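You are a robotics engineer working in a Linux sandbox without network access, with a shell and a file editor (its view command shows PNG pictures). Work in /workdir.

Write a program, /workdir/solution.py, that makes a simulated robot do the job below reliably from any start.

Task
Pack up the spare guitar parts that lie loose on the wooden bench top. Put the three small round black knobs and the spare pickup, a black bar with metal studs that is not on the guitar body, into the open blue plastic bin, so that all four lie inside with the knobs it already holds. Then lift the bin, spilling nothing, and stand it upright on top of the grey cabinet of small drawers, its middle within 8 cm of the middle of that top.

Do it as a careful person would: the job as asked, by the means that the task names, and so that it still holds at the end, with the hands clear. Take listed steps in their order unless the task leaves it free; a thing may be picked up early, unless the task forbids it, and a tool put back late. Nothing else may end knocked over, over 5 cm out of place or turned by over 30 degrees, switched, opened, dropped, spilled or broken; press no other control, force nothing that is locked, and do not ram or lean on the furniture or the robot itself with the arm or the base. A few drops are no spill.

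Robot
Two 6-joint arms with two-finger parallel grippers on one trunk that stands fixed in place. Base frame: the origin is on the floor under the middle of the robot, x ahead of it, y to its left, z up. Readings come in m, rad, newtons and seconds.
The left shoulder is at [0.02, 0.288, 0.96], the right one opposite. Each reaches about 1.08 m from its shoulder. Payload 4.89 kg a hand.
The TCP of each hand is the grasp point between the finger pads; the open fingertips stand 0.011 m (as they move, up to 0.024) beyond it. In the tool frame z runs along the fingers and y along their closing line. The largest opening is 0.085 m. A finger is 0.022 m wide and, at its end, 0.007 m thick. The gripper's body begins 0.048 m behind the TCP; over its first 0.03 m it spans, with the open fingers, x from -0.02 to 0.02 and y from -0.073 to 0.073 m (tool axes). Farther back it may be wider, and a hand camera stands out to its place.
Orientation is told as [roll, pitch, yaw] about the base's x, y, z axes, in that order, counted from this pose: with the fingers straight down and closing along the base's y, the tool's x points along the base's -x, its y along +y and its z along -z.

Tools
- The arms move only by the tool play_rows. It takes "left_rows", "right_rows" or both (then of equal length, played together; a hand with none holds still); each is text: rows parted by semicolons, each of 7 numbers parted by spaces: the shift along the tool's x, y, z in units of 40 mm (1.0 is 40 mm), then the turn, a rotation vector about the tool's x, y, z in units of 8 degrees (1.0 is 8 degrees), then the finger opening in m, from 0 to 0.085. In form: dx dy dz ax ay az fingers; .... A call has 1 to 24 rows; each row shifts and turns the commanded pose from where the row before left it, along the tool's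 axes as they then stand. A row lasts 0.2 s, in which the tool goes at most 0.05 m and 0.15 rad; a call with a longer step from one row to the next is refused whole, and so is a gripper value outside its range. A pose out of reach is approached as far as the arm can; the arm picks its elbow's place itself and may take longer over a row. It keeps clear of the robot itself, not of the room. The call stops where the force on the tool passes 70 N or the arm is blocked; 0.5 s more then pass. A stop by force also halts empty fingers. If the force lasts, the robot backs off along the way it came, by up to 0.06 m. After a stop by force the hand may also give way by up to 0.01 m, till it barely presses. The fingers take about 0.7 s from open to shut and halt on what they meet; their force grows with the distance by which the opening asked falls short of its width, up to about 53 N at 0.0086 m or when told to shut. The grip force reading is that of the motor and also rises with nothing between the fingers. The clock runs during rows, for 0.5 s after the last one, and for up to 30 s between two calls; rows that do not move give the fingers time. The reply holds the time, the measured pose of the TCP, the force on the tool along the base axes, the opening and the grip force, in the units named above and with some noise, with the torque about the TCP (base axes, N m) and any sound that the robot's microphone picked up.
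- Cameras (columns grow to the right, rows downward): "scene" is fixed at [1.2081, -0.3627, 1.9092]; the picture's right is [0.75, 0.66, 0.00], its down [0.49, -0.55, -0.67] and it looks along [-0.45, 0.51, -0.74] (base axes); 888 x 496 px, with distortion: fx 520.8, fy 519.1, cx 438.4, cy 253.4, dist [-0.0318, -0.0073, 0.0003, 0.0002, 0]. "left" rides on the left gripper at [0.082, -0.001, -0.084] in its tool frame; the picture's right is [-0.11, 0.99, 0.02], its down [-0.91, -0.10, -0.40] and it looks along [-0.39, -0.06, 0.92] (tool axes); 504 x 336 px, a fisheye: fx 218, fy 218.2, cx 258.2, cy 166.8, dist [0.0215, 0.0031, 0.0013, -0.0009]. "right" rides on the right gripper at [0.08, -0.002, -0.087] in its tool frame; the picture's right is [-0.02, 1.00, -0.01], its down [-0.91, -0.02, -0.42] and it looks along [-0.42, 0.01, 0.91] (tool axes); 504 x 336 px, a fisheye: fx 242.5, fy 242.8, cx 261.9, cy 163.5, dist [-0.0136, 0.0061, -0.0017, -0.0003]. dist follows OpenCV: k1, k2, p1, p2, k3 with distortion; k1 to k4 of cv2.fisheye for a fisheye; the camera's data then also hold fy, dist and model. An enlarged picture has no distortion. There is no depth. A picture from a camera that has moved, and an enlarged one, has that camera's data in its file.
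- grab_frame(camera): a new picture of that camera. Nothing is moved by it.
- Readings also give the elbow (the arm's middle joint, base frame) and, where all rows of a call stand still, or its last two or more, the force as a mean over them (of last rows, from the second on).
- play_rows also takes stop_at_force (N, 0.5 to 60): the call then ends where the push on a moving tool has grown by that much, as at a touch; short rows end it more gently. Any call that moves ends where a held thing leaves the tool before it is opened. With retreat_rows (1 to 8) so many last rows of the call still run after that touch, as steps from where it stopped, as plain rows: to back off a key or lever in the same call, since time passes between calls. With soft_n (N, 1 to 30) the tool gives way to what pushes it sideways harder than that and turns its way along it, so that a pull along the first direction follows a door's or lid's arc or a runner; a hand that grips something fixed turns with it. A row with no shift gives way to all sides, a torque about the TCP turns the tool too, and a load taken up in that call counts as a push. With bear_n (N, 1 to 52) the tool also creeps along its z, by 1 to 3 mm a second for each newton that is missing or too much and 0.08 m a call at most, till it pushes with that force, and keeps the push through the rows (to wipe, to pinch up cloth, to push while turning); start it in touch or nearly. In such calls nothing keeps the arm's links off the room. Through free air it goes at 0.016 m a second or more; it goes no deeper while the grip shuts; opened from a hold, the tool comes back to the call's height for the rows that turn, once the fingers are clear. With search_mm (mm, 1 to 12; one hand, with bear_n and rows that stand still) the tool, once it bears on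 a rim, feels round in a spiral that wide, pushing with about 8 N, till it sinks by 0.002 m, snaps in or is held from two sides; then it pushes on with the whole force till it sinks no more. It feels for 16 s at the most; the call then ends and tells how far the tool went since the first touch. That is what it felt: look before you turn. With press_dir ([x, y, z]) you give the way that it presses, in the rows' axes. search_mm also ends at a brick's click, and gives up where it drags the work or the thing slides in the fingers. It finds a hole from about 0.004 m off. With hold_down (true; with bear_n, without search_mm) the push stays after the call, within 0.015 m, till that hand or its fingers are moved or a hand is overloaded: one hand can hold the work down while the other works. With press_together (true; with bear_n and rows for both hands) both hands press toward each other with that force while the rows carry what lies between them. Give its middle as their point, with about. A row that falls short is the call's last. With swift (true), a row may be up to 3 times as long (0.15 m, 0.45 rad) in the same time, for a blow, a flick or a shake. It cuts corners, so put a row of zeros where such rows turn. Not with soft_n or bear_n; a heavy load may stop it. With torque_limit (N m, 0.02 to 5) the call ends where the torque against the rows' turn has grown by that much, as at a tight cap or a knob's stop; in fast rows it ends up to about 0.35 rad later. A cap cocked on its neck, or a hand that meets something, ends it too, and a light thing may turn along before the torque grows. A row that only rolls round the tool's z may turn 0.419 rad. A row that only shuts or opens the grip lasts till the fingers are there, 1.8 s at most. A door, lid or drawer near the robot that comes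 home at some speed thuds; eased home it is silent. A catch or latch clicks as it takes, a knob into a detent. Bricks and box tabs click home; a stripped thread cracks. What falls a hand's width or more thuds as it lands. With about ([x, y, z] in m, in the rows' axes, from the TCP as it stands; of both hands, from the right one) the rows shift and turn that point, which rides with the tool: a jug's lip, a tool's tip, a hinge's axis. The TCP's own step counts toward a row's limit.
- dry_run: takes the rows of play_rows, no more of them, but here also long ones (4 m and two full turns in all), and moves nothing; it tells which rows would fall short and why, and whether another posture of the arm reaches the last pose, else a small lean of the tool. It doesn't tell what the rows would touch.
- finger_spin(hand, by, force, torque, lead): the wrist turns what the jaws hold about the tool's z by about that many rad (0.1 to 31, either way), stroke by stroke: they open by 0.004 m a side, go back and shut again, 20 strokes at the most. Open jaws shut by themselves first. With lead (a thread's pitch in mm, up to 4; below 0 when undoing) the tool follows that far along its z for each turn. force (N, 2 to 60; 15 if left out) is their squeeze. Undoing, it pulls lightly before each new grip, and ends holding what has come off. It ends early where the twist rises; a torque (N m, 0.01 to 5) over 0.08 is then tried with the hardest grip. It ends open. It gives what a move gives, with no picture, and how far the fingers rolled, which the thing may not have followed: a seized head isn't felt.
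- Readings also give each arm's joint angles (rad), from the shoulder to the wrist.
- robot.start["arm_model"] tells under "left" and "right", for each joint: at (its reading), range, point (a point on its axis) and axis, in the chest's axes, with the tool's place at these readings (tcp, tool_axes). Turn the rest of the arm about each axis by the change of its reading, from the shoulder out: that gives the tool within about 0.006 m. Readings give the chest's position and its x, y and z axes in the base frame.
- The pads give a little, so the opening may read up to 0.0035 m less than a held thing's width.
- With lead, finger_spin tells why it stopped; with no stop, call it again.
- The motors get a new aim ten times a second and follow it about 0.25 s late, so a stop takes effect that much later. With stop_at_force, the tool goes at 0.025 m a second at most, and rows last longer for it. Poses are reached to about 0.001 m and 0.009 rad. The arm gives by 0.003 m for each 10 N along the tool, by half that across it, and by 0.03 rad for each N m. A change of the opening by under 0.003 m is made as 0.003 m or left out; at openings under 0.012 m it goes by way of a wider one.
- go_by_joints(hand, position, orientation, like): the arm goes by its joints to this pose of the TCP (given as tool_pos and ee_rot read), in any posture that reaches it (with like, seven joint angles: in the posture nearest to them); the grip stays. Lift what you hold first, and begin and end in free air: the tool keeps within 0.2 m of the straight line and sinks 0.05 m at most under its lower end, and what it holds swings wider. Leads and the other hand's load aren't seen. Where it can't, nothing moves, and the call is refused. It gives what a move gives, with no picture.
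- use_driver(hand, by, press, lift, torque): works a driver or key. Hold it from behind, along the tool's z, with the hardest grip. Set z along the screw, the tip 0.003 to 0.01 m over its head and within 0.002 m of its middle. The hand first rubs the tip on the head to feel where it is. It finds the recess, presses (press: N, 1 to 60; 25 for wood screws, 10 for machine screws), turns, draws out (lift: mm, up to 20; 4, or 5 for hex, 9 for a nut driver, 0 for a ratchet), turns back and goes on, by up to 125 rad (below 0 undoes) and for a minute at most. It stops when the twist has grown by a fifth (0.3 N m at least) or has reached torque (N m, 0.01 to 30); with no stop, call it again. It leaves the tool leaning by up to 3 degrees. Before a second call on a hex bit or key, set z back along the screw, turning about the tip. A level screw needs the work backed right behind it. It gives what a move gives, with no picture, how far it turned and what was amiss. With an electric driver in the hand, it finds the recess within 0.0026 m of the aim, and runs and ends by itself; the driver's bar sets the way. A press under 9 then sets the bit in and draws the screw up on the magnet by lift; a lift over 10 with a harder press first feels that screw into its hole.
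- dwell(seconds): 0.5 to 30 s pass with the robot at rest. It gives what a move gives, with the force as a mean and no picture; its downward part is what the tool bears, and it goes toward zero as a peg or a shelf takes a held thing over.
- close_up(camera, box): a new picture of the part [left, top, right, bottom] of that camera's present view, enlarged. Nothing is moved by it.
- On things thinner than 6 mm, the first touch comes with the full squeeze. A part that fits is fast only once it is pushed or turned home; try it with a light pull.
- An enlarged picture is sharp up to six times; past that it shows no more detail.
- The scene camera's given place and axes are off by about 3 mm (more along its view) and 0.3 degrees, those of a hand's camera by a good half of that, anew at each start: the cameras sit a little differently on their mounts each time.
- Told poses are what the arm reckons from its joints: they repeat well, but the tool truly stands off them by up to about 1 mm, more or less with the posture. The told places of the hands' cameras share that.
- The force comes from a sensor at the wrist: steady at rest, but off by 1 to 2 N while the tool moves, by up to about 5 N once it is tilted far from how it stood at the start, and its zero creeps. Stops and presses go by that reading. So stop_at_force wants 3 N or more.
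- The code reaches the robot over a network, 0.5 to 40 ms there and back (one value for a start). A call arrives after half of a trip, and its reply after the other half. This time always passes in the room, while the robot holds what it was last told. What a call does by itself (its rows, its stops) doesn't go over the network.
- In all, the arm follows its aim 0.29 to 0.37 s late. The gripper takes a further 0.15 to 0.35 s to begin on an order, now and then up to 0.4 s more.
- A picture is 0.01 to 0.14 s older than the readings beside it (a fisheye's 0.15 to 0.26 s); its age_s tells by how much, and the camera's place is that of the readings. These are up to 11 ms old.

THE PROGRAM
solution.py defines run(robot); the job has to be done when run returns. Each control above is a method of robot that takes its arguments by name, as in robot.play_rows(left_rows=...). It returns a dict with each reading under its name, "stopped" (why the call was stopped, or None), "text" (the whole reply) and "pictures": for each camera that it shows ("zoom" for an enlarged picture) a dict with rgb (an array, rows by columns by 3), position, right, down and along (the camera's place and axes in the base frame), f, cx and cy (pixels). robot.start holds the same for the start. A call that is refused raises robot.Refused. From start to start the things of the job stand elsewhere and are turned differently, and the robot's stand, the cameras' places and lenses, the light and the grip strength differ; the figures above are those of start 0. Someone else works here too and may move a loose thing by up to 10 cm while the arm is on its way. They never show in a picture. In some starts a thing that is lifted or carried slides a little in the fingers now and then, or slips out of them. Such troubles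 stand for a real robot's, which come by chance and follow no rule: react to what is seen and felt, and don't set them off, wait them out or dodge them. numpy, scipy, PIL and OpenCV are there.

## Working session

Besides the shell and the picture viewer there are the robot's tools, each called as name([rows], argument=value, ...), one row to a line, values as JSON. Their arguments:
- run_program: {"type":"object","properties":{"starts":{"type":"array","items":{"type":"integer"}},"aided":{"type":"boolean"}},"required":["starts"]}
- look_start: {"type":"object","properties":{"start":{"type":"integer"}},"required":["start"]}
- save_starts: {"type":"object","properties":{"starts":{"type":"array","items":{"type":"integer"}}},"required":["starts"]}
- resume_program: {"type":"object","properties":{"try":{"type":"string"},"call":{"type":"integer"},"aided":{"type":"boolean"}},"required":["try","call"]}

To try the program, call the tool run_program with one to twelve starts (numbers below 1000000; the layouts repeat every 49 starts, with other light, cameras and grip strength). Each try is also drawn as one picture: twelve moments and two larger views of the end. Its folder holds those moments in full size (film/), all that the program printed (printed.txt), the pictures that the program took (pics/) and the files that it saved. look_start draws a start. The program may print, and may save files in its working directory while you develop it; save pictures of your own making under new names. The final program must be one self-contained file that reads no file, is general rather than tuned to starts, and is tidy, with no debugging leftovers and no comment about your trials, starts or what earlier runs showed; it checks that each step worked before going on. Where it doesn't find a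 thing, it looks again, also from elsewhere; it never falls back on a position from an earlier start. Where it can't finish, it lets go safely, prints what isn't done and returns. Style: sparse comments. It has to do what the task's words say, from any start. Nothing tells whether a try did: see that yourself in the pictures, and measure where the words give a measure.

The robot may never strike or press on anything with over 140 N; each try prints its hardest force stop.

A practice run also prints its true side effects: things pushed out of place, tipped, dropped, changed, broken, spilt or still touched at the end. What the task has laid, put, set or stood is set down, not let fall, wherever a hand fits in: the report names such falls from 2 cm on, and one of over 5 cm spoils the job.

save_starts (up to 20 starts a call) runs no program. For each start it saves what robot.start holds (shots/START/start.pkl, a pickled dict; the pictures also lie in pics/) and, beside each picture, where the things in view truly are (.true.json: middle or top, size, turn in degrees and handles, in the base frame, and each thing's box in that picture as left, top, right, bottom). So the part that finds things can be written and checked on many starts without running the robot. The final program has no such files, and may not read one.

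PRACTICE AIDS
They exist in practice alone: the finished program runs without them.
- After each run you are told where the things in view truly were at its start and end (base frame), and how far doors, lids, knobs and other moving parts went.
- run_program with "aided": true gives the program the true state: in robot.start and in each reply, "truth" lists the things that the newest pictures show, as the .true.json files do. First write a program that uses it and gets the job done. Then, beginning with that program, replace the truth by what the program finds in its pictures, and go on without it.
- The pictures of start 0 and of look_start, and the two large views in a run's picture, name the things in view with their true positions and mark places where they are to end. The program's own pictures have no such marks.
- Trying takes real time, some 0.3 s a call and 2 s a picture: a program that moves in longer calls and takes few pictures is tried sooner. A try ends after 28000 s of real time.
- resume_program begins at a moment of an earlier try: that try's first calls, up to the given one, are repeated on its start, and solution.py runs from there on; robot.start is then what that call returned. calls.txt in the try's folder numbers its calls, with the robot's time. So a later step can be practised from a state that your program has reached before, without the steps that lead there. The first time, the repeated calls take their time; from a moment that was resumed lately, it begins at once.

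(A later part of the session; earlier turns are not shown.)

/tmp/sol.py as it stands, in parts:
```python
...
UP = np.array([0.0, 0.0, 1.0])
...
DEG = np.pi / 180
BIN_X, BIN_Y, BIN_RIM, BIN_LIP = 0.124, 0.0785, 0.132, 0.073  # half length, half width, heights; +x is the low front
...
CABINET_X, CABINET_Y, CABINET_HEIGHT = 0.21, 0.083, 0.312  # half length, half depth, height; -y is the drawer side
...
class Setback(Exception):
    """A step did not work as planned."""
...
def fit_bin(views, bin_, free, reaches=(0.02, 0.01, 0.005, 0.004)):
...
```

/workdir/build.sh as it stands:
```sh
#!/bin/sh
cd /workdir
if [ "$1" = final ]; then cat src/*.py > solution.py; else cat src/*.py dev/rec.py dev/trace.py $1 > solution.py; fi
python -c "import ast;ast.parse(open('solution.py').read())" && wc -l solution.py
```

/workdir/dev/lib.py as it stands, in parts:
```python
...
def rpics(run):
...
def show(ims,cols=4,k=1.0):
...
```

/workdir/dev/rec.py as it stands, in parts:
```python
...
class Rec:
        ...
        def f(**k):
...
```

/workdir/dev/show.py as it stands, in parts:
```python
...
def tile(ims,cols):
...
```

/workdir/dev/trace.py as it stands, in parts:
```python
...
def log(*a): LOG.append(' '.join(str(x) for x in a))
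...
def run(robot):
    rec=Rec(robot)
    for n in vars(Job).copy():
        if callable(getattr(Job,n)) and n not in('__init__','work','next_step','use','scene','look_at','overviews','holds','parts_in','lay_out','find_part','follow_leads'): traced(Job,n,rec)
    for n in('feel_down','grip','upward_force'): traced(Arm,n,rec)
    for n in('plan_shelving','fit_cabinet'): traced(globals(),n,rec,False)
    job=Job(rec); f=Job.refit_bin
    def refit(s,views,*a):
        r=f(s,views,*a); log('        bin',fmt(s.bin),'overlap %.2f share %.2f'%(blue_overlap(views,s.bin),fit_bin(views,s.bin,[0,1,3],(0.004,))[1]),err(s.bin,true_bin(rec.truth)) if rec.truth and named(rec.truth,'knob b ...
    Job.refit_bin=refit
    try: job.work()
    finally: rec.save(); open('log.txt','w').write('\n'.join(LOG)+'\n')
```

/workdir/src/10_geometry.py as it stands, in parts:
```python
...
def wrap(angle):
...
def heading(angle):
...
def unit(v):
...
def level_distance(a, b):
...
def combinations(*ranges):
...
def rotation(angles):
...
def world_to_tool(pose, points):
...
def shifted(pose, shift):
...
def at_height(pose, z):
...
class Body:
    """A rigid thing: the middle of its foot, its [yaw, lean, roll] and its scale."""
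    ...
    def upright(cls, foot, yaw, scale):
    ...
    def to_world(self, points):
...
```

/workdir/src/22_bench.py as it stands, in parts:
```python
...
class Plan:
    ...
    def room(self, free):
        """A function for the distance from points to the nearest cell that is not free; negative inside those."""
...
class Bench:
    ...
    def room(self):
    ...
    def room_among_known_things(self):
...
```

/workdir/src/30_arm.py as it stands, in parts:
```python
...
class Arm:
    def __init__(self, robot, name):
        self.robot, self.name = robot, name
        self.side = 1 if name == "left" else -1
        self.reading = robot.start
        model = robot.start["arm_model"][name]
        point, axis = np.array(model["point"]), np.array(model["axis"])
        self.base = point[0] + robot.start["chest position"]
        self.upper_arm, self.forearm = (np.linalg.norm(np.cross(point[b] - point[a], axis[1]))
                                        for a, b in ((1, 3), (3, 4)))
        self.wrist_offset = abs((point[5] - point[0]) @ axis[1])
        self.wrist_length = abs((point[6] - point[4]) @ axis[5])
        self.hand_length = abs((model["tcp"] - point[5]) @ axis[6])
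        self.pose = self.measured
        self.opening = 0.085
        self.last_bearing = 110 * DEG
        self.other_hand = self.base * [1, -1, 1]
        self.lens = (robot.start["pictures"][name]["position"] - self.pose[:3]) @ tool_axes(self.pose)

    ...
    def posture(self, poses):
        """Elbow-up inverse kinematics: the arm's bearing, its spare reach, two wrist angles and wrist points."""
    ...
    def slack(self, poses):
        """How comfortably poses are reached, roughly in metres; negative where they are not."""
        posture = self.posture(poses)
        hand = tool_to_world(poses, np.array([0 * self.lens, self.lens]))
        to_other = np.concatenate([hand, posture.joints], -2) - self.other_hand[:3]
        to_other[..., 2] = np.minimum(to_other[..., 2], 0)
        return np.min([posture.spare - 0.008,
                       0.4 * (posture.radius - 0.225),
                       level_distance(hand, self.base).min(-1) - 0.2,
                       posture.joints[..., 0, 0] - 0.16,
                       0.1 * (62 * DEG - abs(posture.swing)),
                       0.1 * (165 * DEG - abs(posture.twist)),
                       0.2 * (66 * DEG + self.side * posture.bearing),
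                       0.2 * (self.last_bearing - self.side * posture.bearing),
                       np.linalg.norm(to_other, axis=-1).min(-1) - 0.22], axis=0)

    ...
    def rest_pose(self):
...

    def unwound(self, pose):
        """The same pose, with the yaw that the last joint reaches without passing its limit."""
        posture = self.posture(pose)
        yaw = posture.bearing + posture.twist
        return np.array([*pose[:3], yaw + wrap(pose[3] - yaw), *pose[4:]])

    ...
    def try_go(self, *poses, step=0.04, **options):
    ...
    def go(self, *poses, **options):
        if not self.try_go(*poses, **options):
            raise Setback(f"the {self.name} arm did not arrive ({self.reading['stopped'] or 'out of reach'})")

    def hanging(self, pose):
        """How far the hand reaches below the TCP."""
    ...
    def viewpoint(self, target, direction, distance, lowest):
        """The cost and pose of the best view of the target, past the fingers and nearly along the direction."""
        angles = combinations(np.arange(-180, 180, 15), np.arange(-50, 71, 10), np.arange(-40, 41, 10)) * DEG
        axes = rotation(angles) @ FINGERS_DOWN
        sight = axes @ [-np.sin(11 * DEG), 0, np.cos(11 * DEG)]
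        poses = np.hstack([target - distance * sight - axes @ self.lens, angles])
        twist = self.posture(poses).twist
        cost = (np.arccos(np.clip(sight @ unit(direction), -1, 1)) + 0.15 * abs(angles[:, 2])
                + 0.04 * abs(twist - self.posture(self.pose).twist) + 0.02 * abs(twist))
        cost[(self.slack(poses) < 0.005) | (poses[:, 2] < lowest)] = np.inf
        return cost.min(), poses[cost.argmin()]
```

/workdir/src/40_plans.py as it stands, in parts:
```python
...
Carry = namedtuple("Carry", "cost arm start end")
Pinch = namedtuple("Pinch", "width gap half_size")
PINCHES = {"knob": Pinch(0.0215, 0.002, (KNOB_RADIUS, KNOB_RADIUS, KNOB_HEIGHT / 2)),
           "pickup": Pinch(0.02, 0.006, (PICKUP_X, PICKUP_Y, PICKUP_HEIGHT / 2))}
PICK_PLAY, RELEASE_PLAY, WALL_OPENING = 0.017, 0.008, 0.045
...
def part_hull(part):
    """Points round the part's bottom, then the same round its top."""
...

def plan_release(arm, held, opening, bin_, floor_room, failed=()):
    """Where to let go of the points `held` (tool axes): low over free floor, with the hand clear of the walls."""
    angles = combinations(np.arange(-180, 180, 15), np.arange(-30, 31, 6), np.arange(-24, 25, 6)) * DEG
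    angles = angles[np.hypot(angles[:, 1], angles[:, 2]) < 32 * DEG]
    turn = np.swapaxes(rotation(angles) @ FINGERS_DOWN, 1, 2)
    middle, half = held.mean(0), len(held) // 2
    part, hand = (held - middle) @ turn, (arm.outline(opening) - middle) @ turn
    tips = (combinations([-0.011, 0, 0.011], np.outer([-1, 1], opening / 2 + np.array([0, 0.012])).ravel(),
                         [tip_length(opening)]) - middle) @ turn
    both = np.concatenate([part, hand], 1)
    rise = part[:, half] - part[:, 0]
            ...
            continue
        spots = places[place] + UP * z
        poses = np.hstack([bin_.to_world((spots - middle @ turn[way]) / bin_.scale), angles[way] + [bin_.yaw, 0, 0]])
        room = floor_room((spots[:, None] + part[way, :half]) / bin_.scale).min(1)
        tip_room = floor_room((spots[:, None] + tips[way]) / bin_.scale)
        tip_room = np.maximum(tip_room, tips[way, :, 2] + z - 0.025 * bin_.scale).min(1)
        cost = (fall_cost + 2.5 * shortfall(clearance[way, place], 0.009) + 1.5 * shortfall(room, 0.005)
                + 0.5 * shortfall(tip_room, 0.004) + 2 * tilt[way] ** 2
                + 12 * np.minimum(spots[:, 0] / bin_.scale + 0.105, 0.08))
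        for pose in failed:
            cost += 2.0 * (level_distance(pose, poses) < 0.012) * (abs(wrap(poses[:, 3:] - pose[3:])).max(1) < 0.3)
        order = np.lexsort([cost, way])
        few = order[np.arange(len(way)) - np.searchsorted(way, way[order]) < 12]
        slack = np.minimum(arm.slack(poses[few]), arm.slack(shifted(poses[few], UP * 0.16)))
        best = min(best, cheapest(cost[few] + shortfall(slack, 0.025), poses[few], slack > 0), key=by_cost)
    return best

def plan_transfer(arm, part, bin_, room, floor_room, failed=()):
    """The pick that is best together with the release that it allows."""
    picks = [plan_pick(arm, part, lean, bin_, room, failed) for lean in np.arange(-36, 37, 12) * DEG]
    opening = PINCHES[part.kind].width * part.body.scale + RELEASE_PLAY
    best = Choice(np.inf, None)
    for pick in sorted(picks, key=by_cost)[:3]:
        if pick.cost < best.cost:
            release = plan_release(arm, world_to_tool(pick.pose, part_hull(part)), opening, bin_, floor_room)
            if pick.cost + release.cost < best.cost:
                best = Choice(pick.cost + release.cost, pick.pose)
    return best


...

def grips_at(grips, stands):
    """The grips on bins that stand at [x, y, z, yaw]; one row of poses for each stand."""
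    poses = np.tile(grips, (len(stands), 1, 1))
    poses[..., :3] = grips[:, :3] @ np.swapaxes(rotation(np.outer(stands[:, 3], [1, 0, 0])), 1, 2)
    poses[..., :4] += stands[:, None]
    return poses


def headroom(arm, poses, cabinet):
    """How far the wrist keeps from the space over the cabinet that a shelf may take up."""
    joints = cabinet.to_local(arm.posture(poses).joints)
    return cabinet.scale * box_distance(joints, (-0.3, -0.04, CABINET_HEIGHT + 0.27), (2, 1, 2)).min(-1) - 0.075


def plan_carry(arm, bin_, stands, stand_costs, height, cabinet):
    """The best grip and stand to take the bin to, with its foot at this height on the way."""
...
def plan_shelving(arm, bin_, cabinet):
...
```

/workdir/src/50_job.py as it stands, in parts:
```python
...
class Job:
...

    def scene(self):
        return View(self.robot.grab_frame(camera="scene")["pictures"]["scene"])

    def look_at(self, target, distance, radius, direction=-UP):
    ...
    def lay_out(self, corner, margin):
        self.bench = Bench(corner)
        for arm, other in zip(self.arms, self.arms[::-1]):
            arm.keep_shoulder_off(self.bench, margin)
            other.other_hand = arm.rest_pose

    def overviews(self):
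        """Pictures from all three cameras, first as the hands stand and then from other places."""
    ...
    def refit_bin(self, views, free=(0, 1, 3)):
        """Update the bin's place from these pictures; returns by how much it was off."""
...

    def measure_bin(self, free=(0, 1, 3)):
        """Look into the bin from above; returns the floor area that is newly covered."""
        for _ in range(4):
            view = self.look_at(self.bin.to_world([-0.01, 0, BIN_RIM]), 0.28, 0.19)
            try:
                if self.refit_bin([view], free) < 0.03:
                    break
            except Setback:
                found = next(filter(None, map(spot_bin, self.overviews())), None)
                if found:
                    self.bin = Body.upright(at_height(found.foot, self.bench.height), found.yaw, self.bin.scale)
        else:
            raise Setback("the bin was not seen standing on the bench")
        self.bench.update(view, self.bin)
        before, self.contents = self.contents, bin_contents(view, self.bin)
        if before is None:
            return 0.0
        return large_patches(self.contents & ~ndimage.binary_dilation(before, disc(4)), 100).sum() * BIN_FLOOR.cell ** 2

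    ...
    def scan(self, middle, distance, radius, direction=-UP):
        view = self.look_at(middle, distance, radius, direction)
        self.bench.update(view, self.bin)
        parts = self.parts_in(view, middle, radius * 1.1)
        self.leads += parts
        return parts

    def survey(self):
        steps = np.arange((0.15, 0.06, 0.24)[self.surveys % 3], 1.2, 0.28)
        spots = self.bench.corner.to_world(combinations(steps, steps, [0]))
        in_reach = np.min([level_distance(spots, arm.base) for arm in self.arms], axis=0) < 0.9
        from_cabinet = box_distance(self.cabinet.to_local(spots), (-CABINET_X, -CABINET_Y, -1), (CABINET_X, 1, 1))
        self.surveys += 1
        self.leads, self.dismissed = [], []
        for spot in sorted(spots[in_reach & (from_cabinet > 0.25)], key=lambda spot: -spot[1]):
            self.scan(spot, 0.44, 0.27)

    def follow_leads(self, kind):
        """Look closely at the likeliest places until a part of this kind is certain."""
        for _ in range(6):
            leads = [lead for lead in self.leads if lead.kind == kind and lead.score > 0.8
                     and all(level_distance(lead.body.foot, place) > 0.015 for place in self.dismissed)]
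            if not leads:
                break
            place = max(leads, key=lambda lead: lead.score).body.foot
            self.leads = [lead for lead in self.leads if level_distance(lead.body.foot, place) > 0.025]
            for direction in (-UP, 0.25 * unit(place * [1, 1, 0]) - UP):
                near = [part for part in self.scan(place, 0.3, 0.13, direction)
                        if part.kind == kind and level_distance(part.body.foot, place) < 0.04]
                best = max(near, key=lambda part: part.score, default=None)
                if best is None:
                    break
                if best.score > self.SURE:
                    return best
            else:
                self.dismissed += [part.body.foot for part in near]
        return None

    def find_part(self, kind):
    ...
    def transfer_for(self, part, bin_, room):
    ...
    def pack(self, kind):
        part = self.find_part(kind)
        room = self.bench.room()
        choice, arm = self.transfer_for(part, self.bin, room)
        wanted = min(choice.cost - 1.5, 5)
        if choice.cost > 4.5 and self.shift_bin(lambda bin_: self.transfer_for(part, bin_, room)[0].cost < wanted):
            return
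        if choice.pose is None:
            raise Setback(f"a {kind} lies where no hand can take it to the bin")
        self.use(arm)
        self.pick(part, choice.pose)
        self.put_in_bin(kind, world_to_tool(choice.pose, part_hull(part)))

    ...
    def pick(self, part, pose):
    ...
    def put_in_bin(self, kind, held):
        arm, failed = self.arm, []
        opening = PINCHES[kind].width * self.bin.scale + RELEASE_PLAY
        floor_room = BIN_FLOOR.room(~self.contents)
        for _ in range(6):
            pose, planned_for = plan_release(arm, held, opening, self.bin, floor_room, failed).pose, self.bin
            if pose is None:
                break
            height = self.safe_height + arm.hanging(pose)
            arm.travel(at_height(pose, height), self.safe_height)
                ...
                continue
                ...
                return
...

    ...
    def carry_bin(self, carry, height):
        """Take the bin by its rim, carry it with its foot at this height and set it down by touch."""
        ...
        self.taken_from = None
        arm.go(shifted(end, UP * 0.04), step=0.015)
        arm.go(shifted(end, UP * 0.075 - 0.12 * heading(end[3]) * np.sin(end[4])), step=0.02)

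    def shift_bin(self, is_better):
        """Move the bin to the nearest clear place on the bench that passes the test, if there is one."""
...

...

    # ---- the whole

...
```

```bash
cd /workdir && grep -v '/scan ' runs/010_start0/log.txt | cut -c1-170 | head -64; echo; grep '!!\|\[[0-9]*\] play' runs/010_start7/log.txt | grep -v 'changed by as' | cut -c1-260 | head -24
```

```text
   [17] play_rows stopped in row 15 (left hand): the force on the tool changed by as much as was asked; the commanded  {}
   17 p5 /find_bench/feel_bench/feel_down (left [0.3965 0.1647 0.7758][0. 0. 0.]) -> 0.07888 
   19 p5 /find_bench/feel_bench (.) -> 0.831 
   25 p7 /find_bench/measure_bin/refit_bin (. (.) (0 1 3 6)) -> 0.0044182 
        bin B([ 0.6858 -0.198   0.831 ] y55.9 s0.917) overlap 0.93 share 0.98 [-1.2 -1.  -0. ] yaw 0.3 s -0.004
   25 p7 /find_bench/measure_bin (. (0 1 3 6)) -> 0 
   25 p7 /find_bench (.) -> None 
   36 p9 /find_cabinet/fit_cabinet  -> (B([1.0216 0.5783 0.831 ] y-46.0 s0.917) 0.95626) 
   38 p12 /find_cabinet/fit_cabinet  -> (B([1.0241 0.5779 0.831 ] y-45.8 s0.928) 0.90142) 
   38 p12 /find_cabinet (.) -> None 
   77 p22 /pack/survey (.) -> None cpu 5.7
   83 p24 /pack/transfer_for (. (knob B([0.5028 0.1319 0.831 ] y0.0 s0.917) 1.9653) B([ 0.6858 -0.198   0.831 ] y55.9 s0.917) .) -> ((0.66045 [0.5028 0.1319 0.8567][100. 
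   94 p26 /pack/pick/feel_down (right [0.5028 0.1319 0.8567][100.   0.   0.]) -> -0.00043287 
   95 p26 /pack/pick/grip (right 0) -> 0.0232 
   97 p26 /pack/pick (. (knob B([0.5028 0.1319 0.831 ] y0.0 s0.917) 1.9653) [0.5028 0.1319 0.8567][100.   0.   0.]) -> None 
  102 p27 /pack/put_in_bin/refit_bin (. (.)) -> 0.001875 
        bin B([ 0.6869 -0.1969  0.831 ] y55.7 s0.917) overlap 0.95 share 0.97 [-0.1  0.1 -0. ] yaw 0.1 s -0.004
  110 p27 /pack/put_in_bin/feel_down (right [ 0.6485 -0.2425  0.863 ][ 11. -12.  -6.]) -> 0.00015151 
  112 p27 /pack/put_in_bin/grip (right 0.027713) -> 0.0285 
  114 p27 /pack/put_in_bin (. knob .) -> None 
  114 p27 /pack (. knob) -> None cpu 8.5
  117 p29 /confirm/measure_bin/refit_bin (. (.) (0 1 3)) -> 0.0011602 
        bin B([ 0.6875 -0.1978  0.831 ] y55.7 s0.917) overlap 0.92 share 0.95 [ 0.5 -0.8 -0. ] yaw 0.1 s -0.004
  117 p29 /confirm/measure_bin (.) -> 0.000507 
  117 p29 /confirm (.) -> None 
  121 p31 /pack/transfer_for (. (knob B([ 0.5068 -0.0991  0.831 ] y0.0 s0.917) 2.3395) B([ 0.6875 -0.1978  0.831 ] y55.7 s0.917) .) -> ((0.84544 [ 0.5105 -0.0978  0.8585]
  126 p33 /pack/pick/refit_bin (. (. .)) -> 0.00414 
        bin B([ 0.6876 -0.1993  0.831 ] y54.6 s0.917) overlap 0.90 share 0.67 [ 0.6 -2.3 -0. ] yaw -1.0 s -0.004
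  132 p35 /pack/pick/feel_down (right [ 0.5105 -0.0978  0.8585][ 20. -12.   0.]) -> -9.997e-05 
  134 p35 /pack/pick/grip (right 0) -> 0.018 
  136 p35 /pack/pick (. (knob B([ 0.5068 -0.0991  0.831 ] y0.0 s0.917) 2.3395) [ 0.5105 -0.0978  0.8585][ 20. -12.   0.]) -> None 
  140 p36 /pack/put_in_bin/refit_bin (. (.)) -> 0.0049451 
        bin B([ 0.6868 -0.197   0.831 ] y55.6 s0.917) overlap 0.95 share 1.00 [-0.2 -0.  -0. ] yaw 0.0 s -0.004
  148 p36 /pack/put_in_bin/feel_down (right [ 0.6637 -0.2626  0.8639][101. -24.   6.]) -> -5.2374e-05 
  150 p36 /pack/put_in_bin/grip (right 0.027713) -> 0.0275 
  153 p36 /pack/put_in_bin (. knob .) -> None 
  153 p36 /pack (. knob) -> None cpu 3.1
  156 p38 /confirm/measure_bin/refit_bin (. (.) (0 1 3)) -> 0.00039097 
        bin B([ 0.6865 -0.1971  0.831 ] y55.7 s0.917) overlap 0.92 share 0.98 [-0.5 -0.1 -0. ] yaw 0.1 s -0.004
  156 p38 /confirm/measure_bin (.) -> 0.000536 
  156 p38 /confirm (.) -> None 
   [160] play_rows  {'right hand out of reach, approached as far as the arm can': 'row 14 (row 14: the arm would meet the other arm; short by 0.027 m and 0.017 rad)'}
  160 p38 /pack !! the right arm did not arrive (out of reach)
  161 p38 /let_go (.) -> None 
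  210 p64 /pack/survey (.) -> None cpu 4.9
  217 p66 /pack/transfer_for (. (knob B([0.2819 0.1335 0.831 ] y0.0 s0.917) 1.9401) B([ 0.6865 -0.1971  0.831 ] y55.7 s0.917) .) -> ((1.1038 [0.2857 0.1342 0.8585][ 10. -
  229 p68 /pack/pick/feel_down (right [0.2857 0.1342 0.8585][ 10. -12.   0.]) -> -0.00012497 
  231 p68 /pack/pick/grip (right 0) -> 0.018 
  233 p68 /pack/pick (. (knob B([0.2819 0.1335 0.831 ] y0.0 s0.917) 1.9401) [0.2857 0.1342 0.8585][ 10. -12.   0.]) -> None 
  238 p69 /pack/put_in_bin/refit_bin (. (.)) -> 0.00047748 
        bin B([ 0.6866 -0.1968  0.831 ] y55.7 s0.917) overlap 0.96 share 0.96 [-0.4  0.2 -0. ] yaw 0.1 s -0.004
   [246] play_rows stopped in row 4 (right hand): the force on the tool changed by as much as was asked; the commanded  {}
  246 p69 /pack/put_in_bin/feel_down (right [ 0.6287 -0.2269  0.8639][ -4. -24.  -6.]) -> -0.0004095 
  248 p69 /pack/put_in_bin/grip (right 0.027713) -> 0.0275 
  251 p69 /pack/put_in_bin (. knob .) -> None 
  251 p69 /pack (. knob) -> None cpu 11.2
  254 p71 /confirm/measure_bin/refit_bin (. (.) (0 1 3)) -> 0.0016615 
        bin B([ 0.6876 -0.1979  0.831 ] y55.6 s0.917) overlap 0.91 share 0.94 [ 0.6 -0.9 -0. ] yaw 0.0 s -0.004
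  254 p71 /confirm/measure_bin (.) -> 0.000574 
  254 p71 /confirm (.) -> None 
  258 p73 /pack/transfer_for (. (pickup B([0.4562 0.032  0.831 ] y73.5 s0.917) 2.0532) B([ 0.6876 -0.1979  0.831 ] y55.6 s0.917) .) -> ((4.3702 [0.4562 0.032  0.8608][74.
  269 p75 /pack/pick/feel_down (right [0.4562 0.032  0.8608][74.  0.  0.]) -> 8.0017e-05 
  271 p75 /pack/pick/grip (right 0) -> 0.0175 
  273 p75 /pack/pick (. (pickup B([0.4562 0.032  0.831 ] y73.5 s0.917) 2.0532) [0.4562 0.032  0.8608][74.  0.  0.]) -> None 

   [124] play_rows  {'right hand out of reach, approached as far as the arm can': 'row 14 (row 14: the arm would meet the other arm; short by 0.006 m and 0.0 rad)'}
  124 p33 /pack/scan !! the right arm did not arrive (out of reach)
  124 p33 /pack !! the right arm did not arrive (out of reach)
  187 p52 /pack/scan !! no camera can be brought to a place that has to be seen
  187 p52 /pack !! no camera can be brought to a place that has to be seen
   [273] play_rows  {'right hand out of reach, approached as far as the arm can': 'row 21 (row 21: the arm would meet the other arm; short by 0.003 m and 0.0 rad)'}
  273 p84 /pack/scan !! the right arm did not arrive (out of reach)
  273 p84 /pack !! the right arm did not arrive (out of reach)
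   [368] play_rows  {'right hand out of reach, approached as far as the arm can': 'row 9 (row 9: the arm would meet the other arm; short by 0.0 m and 0.052 rad)'}
  368 p118 /pack/pick !! the right arm did not arrive (out of reach)
  368 p118 /pack !! the right arm did not arrive (out of reach)
   [370] play_rows  {'right hand out of reach, approached as far as the arm can': 'row 1 (row 1: the arm would meet the other arm; short by 0.014 m and 0.035 rad)'}
  370 p118 /pack/scan !! the right arm did not arrive (out of reach)
  370 p118 /pack !! the right arm did not arrive (out of reach)
   [465] play_rows  {'right hand out of reach, approached as far as the arm can': 'row 6 (row 6: the arm would meet the other arm; short by 0.0 m and 0.052 rad)'}
  465 p156 /pack/pick !! the right arm did not arrive (out of reach)
  465 p156 /pack !! the right arm did not arrive (out of reach)
```

```bash
cd /workdir/dev && tail -22 ../runs/010_start0/log.txt | cut -c1-200; cat > v.py <<'EOF'
from lib import *
import re
P=rpics(sys.argv[1]); ims=[]
for i,p in enumerate(P):
    if re.search(sys.argv[2],'%d:%s:%s:%s'%(i,p['name'],p['cam'],'z' if p['zoom'] else 'w')):
        im=p['rgb'].copy()
        if im.shape[1]>504: im=cv2.resize(im,(504,int(504*im.shape[0]/im.shape[1])),interpolation=cv2.INTER_AREA)
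        cv2.putText(im,f"{i} {p['name'][-22:]}",(5,20),0,0.7,(255,255,0),2); ims.append(im)
show(ims[:int(sys.argv[5]) if len(sys.argv)>5 else 16],int(sys.argv[3]),float(sys.argv[4]))
EOF
python v.py 010_start0 'confirm.*z$|put_in_bin|carry_bin.*left' 4 0.8
```

```text
  290 p76 /pack/put_in_bin (. pickup .) -> None 
  290 p76 /pack (. pickup) -> None cpu 4.0
  293 p78 /confirm/measure_bin/refit_bin (. (.) (0 1 3)) -> 0.0038438 
        bin B([ 0.6862 -0.1973  0.831 ] y55.7 s0.917) overlap 0.88 share 0.98 [-0.8 -0.3 -0. ] yaw 0.1 s -0.004
  293 p78 /confirm/measure_bin (.) -> 0.002373 
  293 p78 /confirm (.) -> None 
  295 p80 /shelve_bin/measure_bin/refit_bin (. (.) (0 1 3)) -> 0.0003129 
        bin B([ 0.6864 -0.1975  0.831 ] y55.7 s0.917) overlap 0.88 share 0.98 [-0.6 -0.5 -0. ] yaw 0.1 s -0.004
  295 p80 /shelve_bin/measure_bin (.) -> 0 
  295 p80 /shelve_bin/plan_shelving  -> (0.60711 left [ 0.6394 -0.1412  0.934 ][-124.   50.    0.] [0.9856 0.5154 1.2234][-16.  50.   0.]) 
  295 p80 /shelve_bin/plan_shelving  -> (inf right None None) 
  316 p82 /shelve_bin/carry_bin/refit_bin (. (. .)) -> 0.003172 
        bin B([ 0.6859 -0.1988  0.831 ] y54.8 s0.917) overlap 0.87 share 0.74 [-1.1 -1.8 -0. ] yaw -0.8 s -0.004
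  319 p82 /shelve_bin/carry_bin/feel_down (left [ 0.6394 -0.1412  0.934 ][-124.   50.    0.]) -> -0.00040636 
  320 p82 /shelve_bin/carry_bin/upward_force (left) -> 0.1 
  322 p82 /shelve_bin/carry_bin/grip (left 0) -> 0.0032 
  325 p82 /shelve_bin/carry_bin/upward_force (left) -> -4.9 
   [338] play_rows stopped in row 10 (left hand): the force on the tool changed by as much as was asked; the commanded  {}
  338 p82 /shelve_bin/carry_bin/feel_down (left [0.9856 0.5154 1.2034][-16.  50.   0.]) -> 0.021479 
  340 p82 /shelve_bin/carry_bin/grip (left 0.045) -> 0.0447 
  343 p82 /shelve_bin/carry_bin (. (0.60711 left [ 0.6394 -0.1412  0.934 ][-124.   50.    0.] [0.9856 0.5154 1.2234][-16.  50.   0.]) 1.1604) -> None 
  343 p82 /shelve_bin (.) -> None cpu 2.7
```

View /workdir/view/t.png

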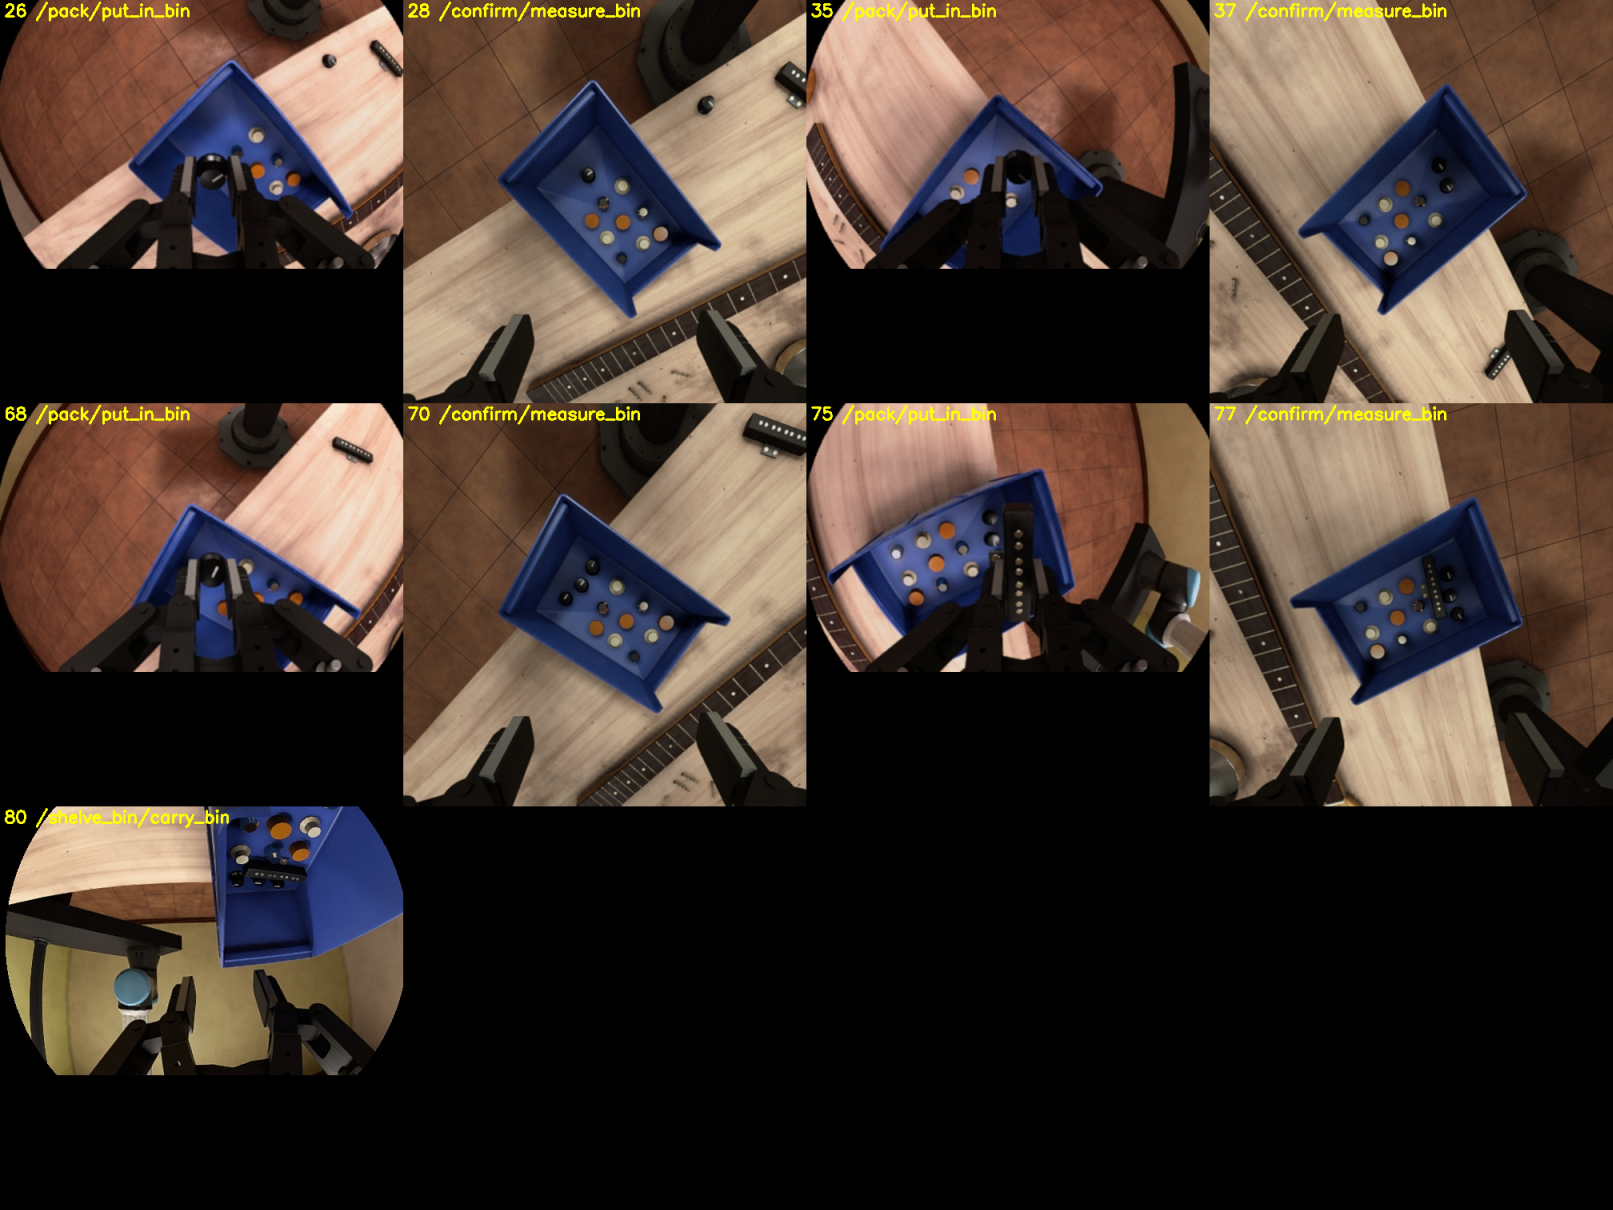

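```bash
cd /workdir && cat > dev/ed.py <<'EOF'
class F:
    def __init__(s,p): s.p='/workdir/'+p; s.s=open(s.p).read()
    def __enter__(s): return s
    def __exit__(s,t,*a):
        if t is None: open(s.p,'w').write(s.s)
    def r(s,a,b):
        assert a in s.s,a; s.s=s.s.replace(a,b)
    def between(s,a,b,new):
        i=s.s.index(a); j=s.s.index(b,i) if b else len(s.s); s.s=s.s[:i]+new+s.s[j:]
EOF
cd dev && python - <<'EOF'
from ed import F
with F('src/30_arm.py') as f:
    f.r("        self.other_hand = self.base * [1, -1, 1]\n","        self.posts = np.array([self.base * [1, -1, 1]])  # the feet of upright lines to keep away from\n        self.unreached = []\n")
    f.r('''        to_other = np.concatenate([hand, posture.joints], -2) - self.other_hand[:3]
        to_other[..., 2] = np.minimum(to_other[..., 2], 0)
''','''        to_posts = np.concatenate([hand, posture.joints], -2)[..., None, :] - self.posts
        to_posts[..., 2] = np.minimum(to_posts[..., 2], 0)
        unlike = [level_distance(poses, pose) + 0.1 * abs(wrap(poses[..., 3:] - pose[3:])).sum(-1) - 0.05
                  for pose in self.unreached[-3:]]
''')
    f.r("np.linalg.norm(to_other, axis=-1).min(-1) - 0.22], axis=0)","np.linalg.norm(to_posts, axis=-1).min((-2, -1)) - 0.21,\n                       *unlike], axis=0)")
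    f.r('''    def unwound(''','''    def resting_posts(self):
        """Where the hand and the upper arm rise up when the arm rests."""
        inward = heading(self.posture(self.rest_pose).bearing - self.side * np.pi / 2)
        return np.array([self.rest_pose[:3], self.base + 0.15 * inward])

    def unwound(''')
    f.r('''        if not self.try_go(*poses, **options):
''','''        if not self.try_go(*poses, **options):
            if not self.reading["stopped"]:
                self.unreached.append(poses[-1])
''')
    f.r("+ 0.02 * abs(twist))","+ 0.02 * abs(twist)\n                + 2 * np.maximum(-self.side * poses[:, 1] - 0.1 * poses[:, 0], 0))")
with F('src/40_plans.py') as f:
    f.r("12 * np.minimum(spots[:, 0] / bin_.scale + 0.105, 0.08)","35 * np.clip(spots[:, 0] / bin_.scale - row, 0, 0.05)")
    f.r("def plan_release(arm, held, opening, bin_,","def plan_release(arm, kind, held, bin_,")
    f.r('''    angles = combinations(np.arange(-180, 180, 15), np.arange(-30''','''    opening, row = PINCHES[kind].width * bin_.scale + RELEASE_PLAY, PINCHES[kind].row
    angles = combinations(np.arange(-180, 180, 15), np.arange(-30''')
    f.r('''    opening = PINCHES[part.kind].width * part.body.scale + RELEASE_PLAY
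''','')
    f.r("plan_release(arm, world_to_tool(pick.pose, part_hull(part)), opening, bin_,","plan_release(arm, part.kind, world_to_tool(pick.pose, part_hull(part)), bin_,")
    f.r('"width gap half_size")','"width gap row half_size")  # gap: tips over the bench; row: preferred x in the bin')
    f.r("0.0215, 0.002, ","0.0215, 0.0015, -0.088, "); f.r("0.02, 0.006, ","0.02, 0.006, -0.045, ")
with F('src/50_job.py') as f:
    f.r("other.other_hand = arm.rest_pose","other.posts = arm.resting_posts()")
    f.r("plan_release(arm, held, opening, self.bin","plan_release(arm, kind, held, self.bin")
    f.r('''    def scene(self):''','''    def in_reach(self, points):
        return np.min([level_distance(points, arm.base) for arm in self.arms], axis=0) < 0.92

    def scene(self):''')
    f.r('''        in_reach = np.min([level_distance(spots, arm.base) for arm in self.arms], axis=0) < 0.9
''',''); f.r("spots[in_reach & ","spots[self.in_reach(spots) & ")
    f.r("        self.leads += parts\n","        self.leads += [part for part in parts if self.in_reach(part.body.foot)]\n")
    f.r('''            self.leads = [lead for lead in self.leads if level_distance(lead.body.foot, place) > 0.025]
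            for direction''','''            for direction''')
    f.r('''                self.dismissed += [part.body.foot for part in near]
''','''                self.dismissed += [part.body.foot for part in near]
            self.forget(place)
''')
    f.r('''        self.leads = [lead for lead in self.leads if level_distance(lead.body.foot, place) > 0.025]
        self.bench.clear''','''        self.forget(place)
        self.bench.clear''')
    f.r('''    def follow_leads(''','''    def forget(self, place):
        self.leads = [lead for lead in self.leads if level_distance(lead.body.foot, place) > 0.02]

    def follow_leads(''')
    f.r('''self.shift_bin(lambda bin_: self.transfer_for(part, bin_, room)[0].cost < wanted):''','''self.shift_bin(part.body.foot,
                                                lambda bin_: self.transfer_for(part, bin_, room)[0].cost < wanted):''')
    f.r('''        arm.go(shifted(end, UP * 0.04), step=0.015)
        arm.go(shifted(end, UP * 0.075 - 0.12 * heading(end[3]) * np.sin(end[4])), step=0.02)
''','''        clear = shifted(end, UP * 0.065 - 0.04 * heading(end[3]))
        arm.go(shifted(end, UP * 0.035), clear, step=0.015)
        arm.go(shifted(clear, 0.25 * unit((arm.base - end[:3]) * [1, 1, 0])))
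''')
    f.between("    def shift_bin(","    # ---- the whole",'''    def shift_bin(self, goal, is_better):
        """Move the bin to a clear place on the bench that passes the test; tells whether there was one."""
        bin_, steps = self.bin, np.arange(-0.4, 0.41, 0.02)
        now = np.array([*bin_.foot, bin_.yaw])
        stands = now + combinations(steps, steps, [0], np.arange(-90, 91, 15) * DEG)
        stands = stands[self.bench.room()(bin_footprints(stands, bin_.scale)).min(1) > 0.015]
        base = min((arm.base for arm in self.arms), key=lambda base: level_distance(base, goal))
        effort = (abs(level_distance(stands, base) - 0.66) + 0.3 * level_distance(stands, now)
                  + 0.03 * abs(stands[:, 3] - now[3]))
        stands = stands[np.argsort(effort)]
        for _ in range(12):
            if not len(stands):
                break
            stand = stands[0]
            way = bin_footprints(np.linspace(now, stand, 12)[2:], bin_.scale)
            height = bin_.foot[2] + (0.025 if self.bench.room_among_known_things()(way).min() > 0.005 else 0.065)
            carry = min((plan_carry(arm, bin_, stand[None], np.zeros(1), height, self.cabinet) for arm in self.arms),
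                        key=by_cost)
            if carry.start is not None and is_better(Body.upright(stand[:3], stand[3], bin_.scale)):
                self.carry_bin(carry, height)
                self.measure_bin()
                return True
            stands = stands[level_distance(stands, stand) + 0.08 * abs(stands[:, 3] - stand[3]) > 0.06]
        return False

    def shelve_bin(self):
        def best_carry(bin_):
            return min((plan_shelving(arm, bin_, self.cabinet) for arm in self.arms), key=by_cost)

        top = self.cabinet.to_world(UP * CABINET_HEIGHT)
        on_bench = self.bin.foot[2] < self.bench.height + 0.1
        if on_bench:
            self.measure_bin()
        elif self.stands_on(top):
            self.shelved = True
            return
        carry = best_carry(self.bin)
        wanted = min(carry.cost - 1, 4)
        if carry.cost > 3.5 and on_bench and self.shift_bin(top, lambda bin_: best_carry(bin_).cost < wanted):
            return
        if carry.start is None:
            raise Setback("no grip takes the bin to the cabinet")
        self.carry_bin(carry, top[2] + 0.04)

    def stands_on(self, top):
        direction = unit((top - self.arm.base) * [1, 1, 0]) - 0.4 * UP
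        views = [self.look_at(top + UP * BIN_RIM / 2, 0.48, 0.24, direction), self.scene()]
        self.bin.foot[2] = top[2]
        try:
            self.refit_bin(views)
        except Setback:
            self.bin.foot[2] = self.bench.height
            self.spot_bin_again()
            raise
        tilt = fit_bin(views, self.bin, [0, 1, 2, 3, 4, 5])[0].angles[1:]
        return level_distance(self.bin.foot, top) < 0.068 and abs(tilt).max() < 10 * DEG

''')
    f.r('''                found = next(filter(None, map(spot_bin, self.overviews())), None)
                if found:
                    self.bin = Body.upright(at_height(found.foot, self.bench.height), found.yaw, self.bin.scale)
''','''                self.spot_bin_again()
''')
    f.r('''    def measure_bin(''','''    def spot_bin_again(self):
        found = next(filter(None, map(spot_bin, self.overviews())), None)
        if found:
            self.bin = Body.upright(at_height(found.foot, self.bench.height), found.yaw, self.bin.scale)

    def measure_bin(''')
with F('src/40_plans.py') as f:
    f.between("def grips_at(","def headroom",'''def at_stands(points, stands):
    """The points, turned and moved to each stand [x, y, z, yaw]."""
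    return points @ np.swapaxes(rotation(np.outer(stands[:, 3], [1, 0, 0])), 1, 2) + stands[:, None, :3]


def bin_footprints(stands, scale):
    return at_stands(scale * combinations(np.linspace(-BIN_X, BIN_X, 14), np.linspace(-BIN_Y, BIN_Y, 9), [0]), stands)


def grips_at(grips, stands):
    poses = np.tile(grips, (len(stands), 1, 1))
    poses[..., :3] = at_stands(grips[:, :3], stands)
    poses[..., 3] += stands[:, 3:]
    return poses


''')
with F('dev/trace.py') as f: f.r("'find_part',","'find_part','in_reach','forget',")
EOF
cd ..; ./build.sh
cat > why.sh <<'EOF'
#!/bin/sh
for r in /workdir/runs/$1; do echo "== $r"; grep '!!\|\[[0-9]*\] [a-z]' $r/log.txt | grep -v 'changed by as much.*{}\|/pack !!' | cut -c1-${2:-240} | head -${3:-12}; done
EOF
chmod +x why.sh
```

```text
1509 solution.py
```

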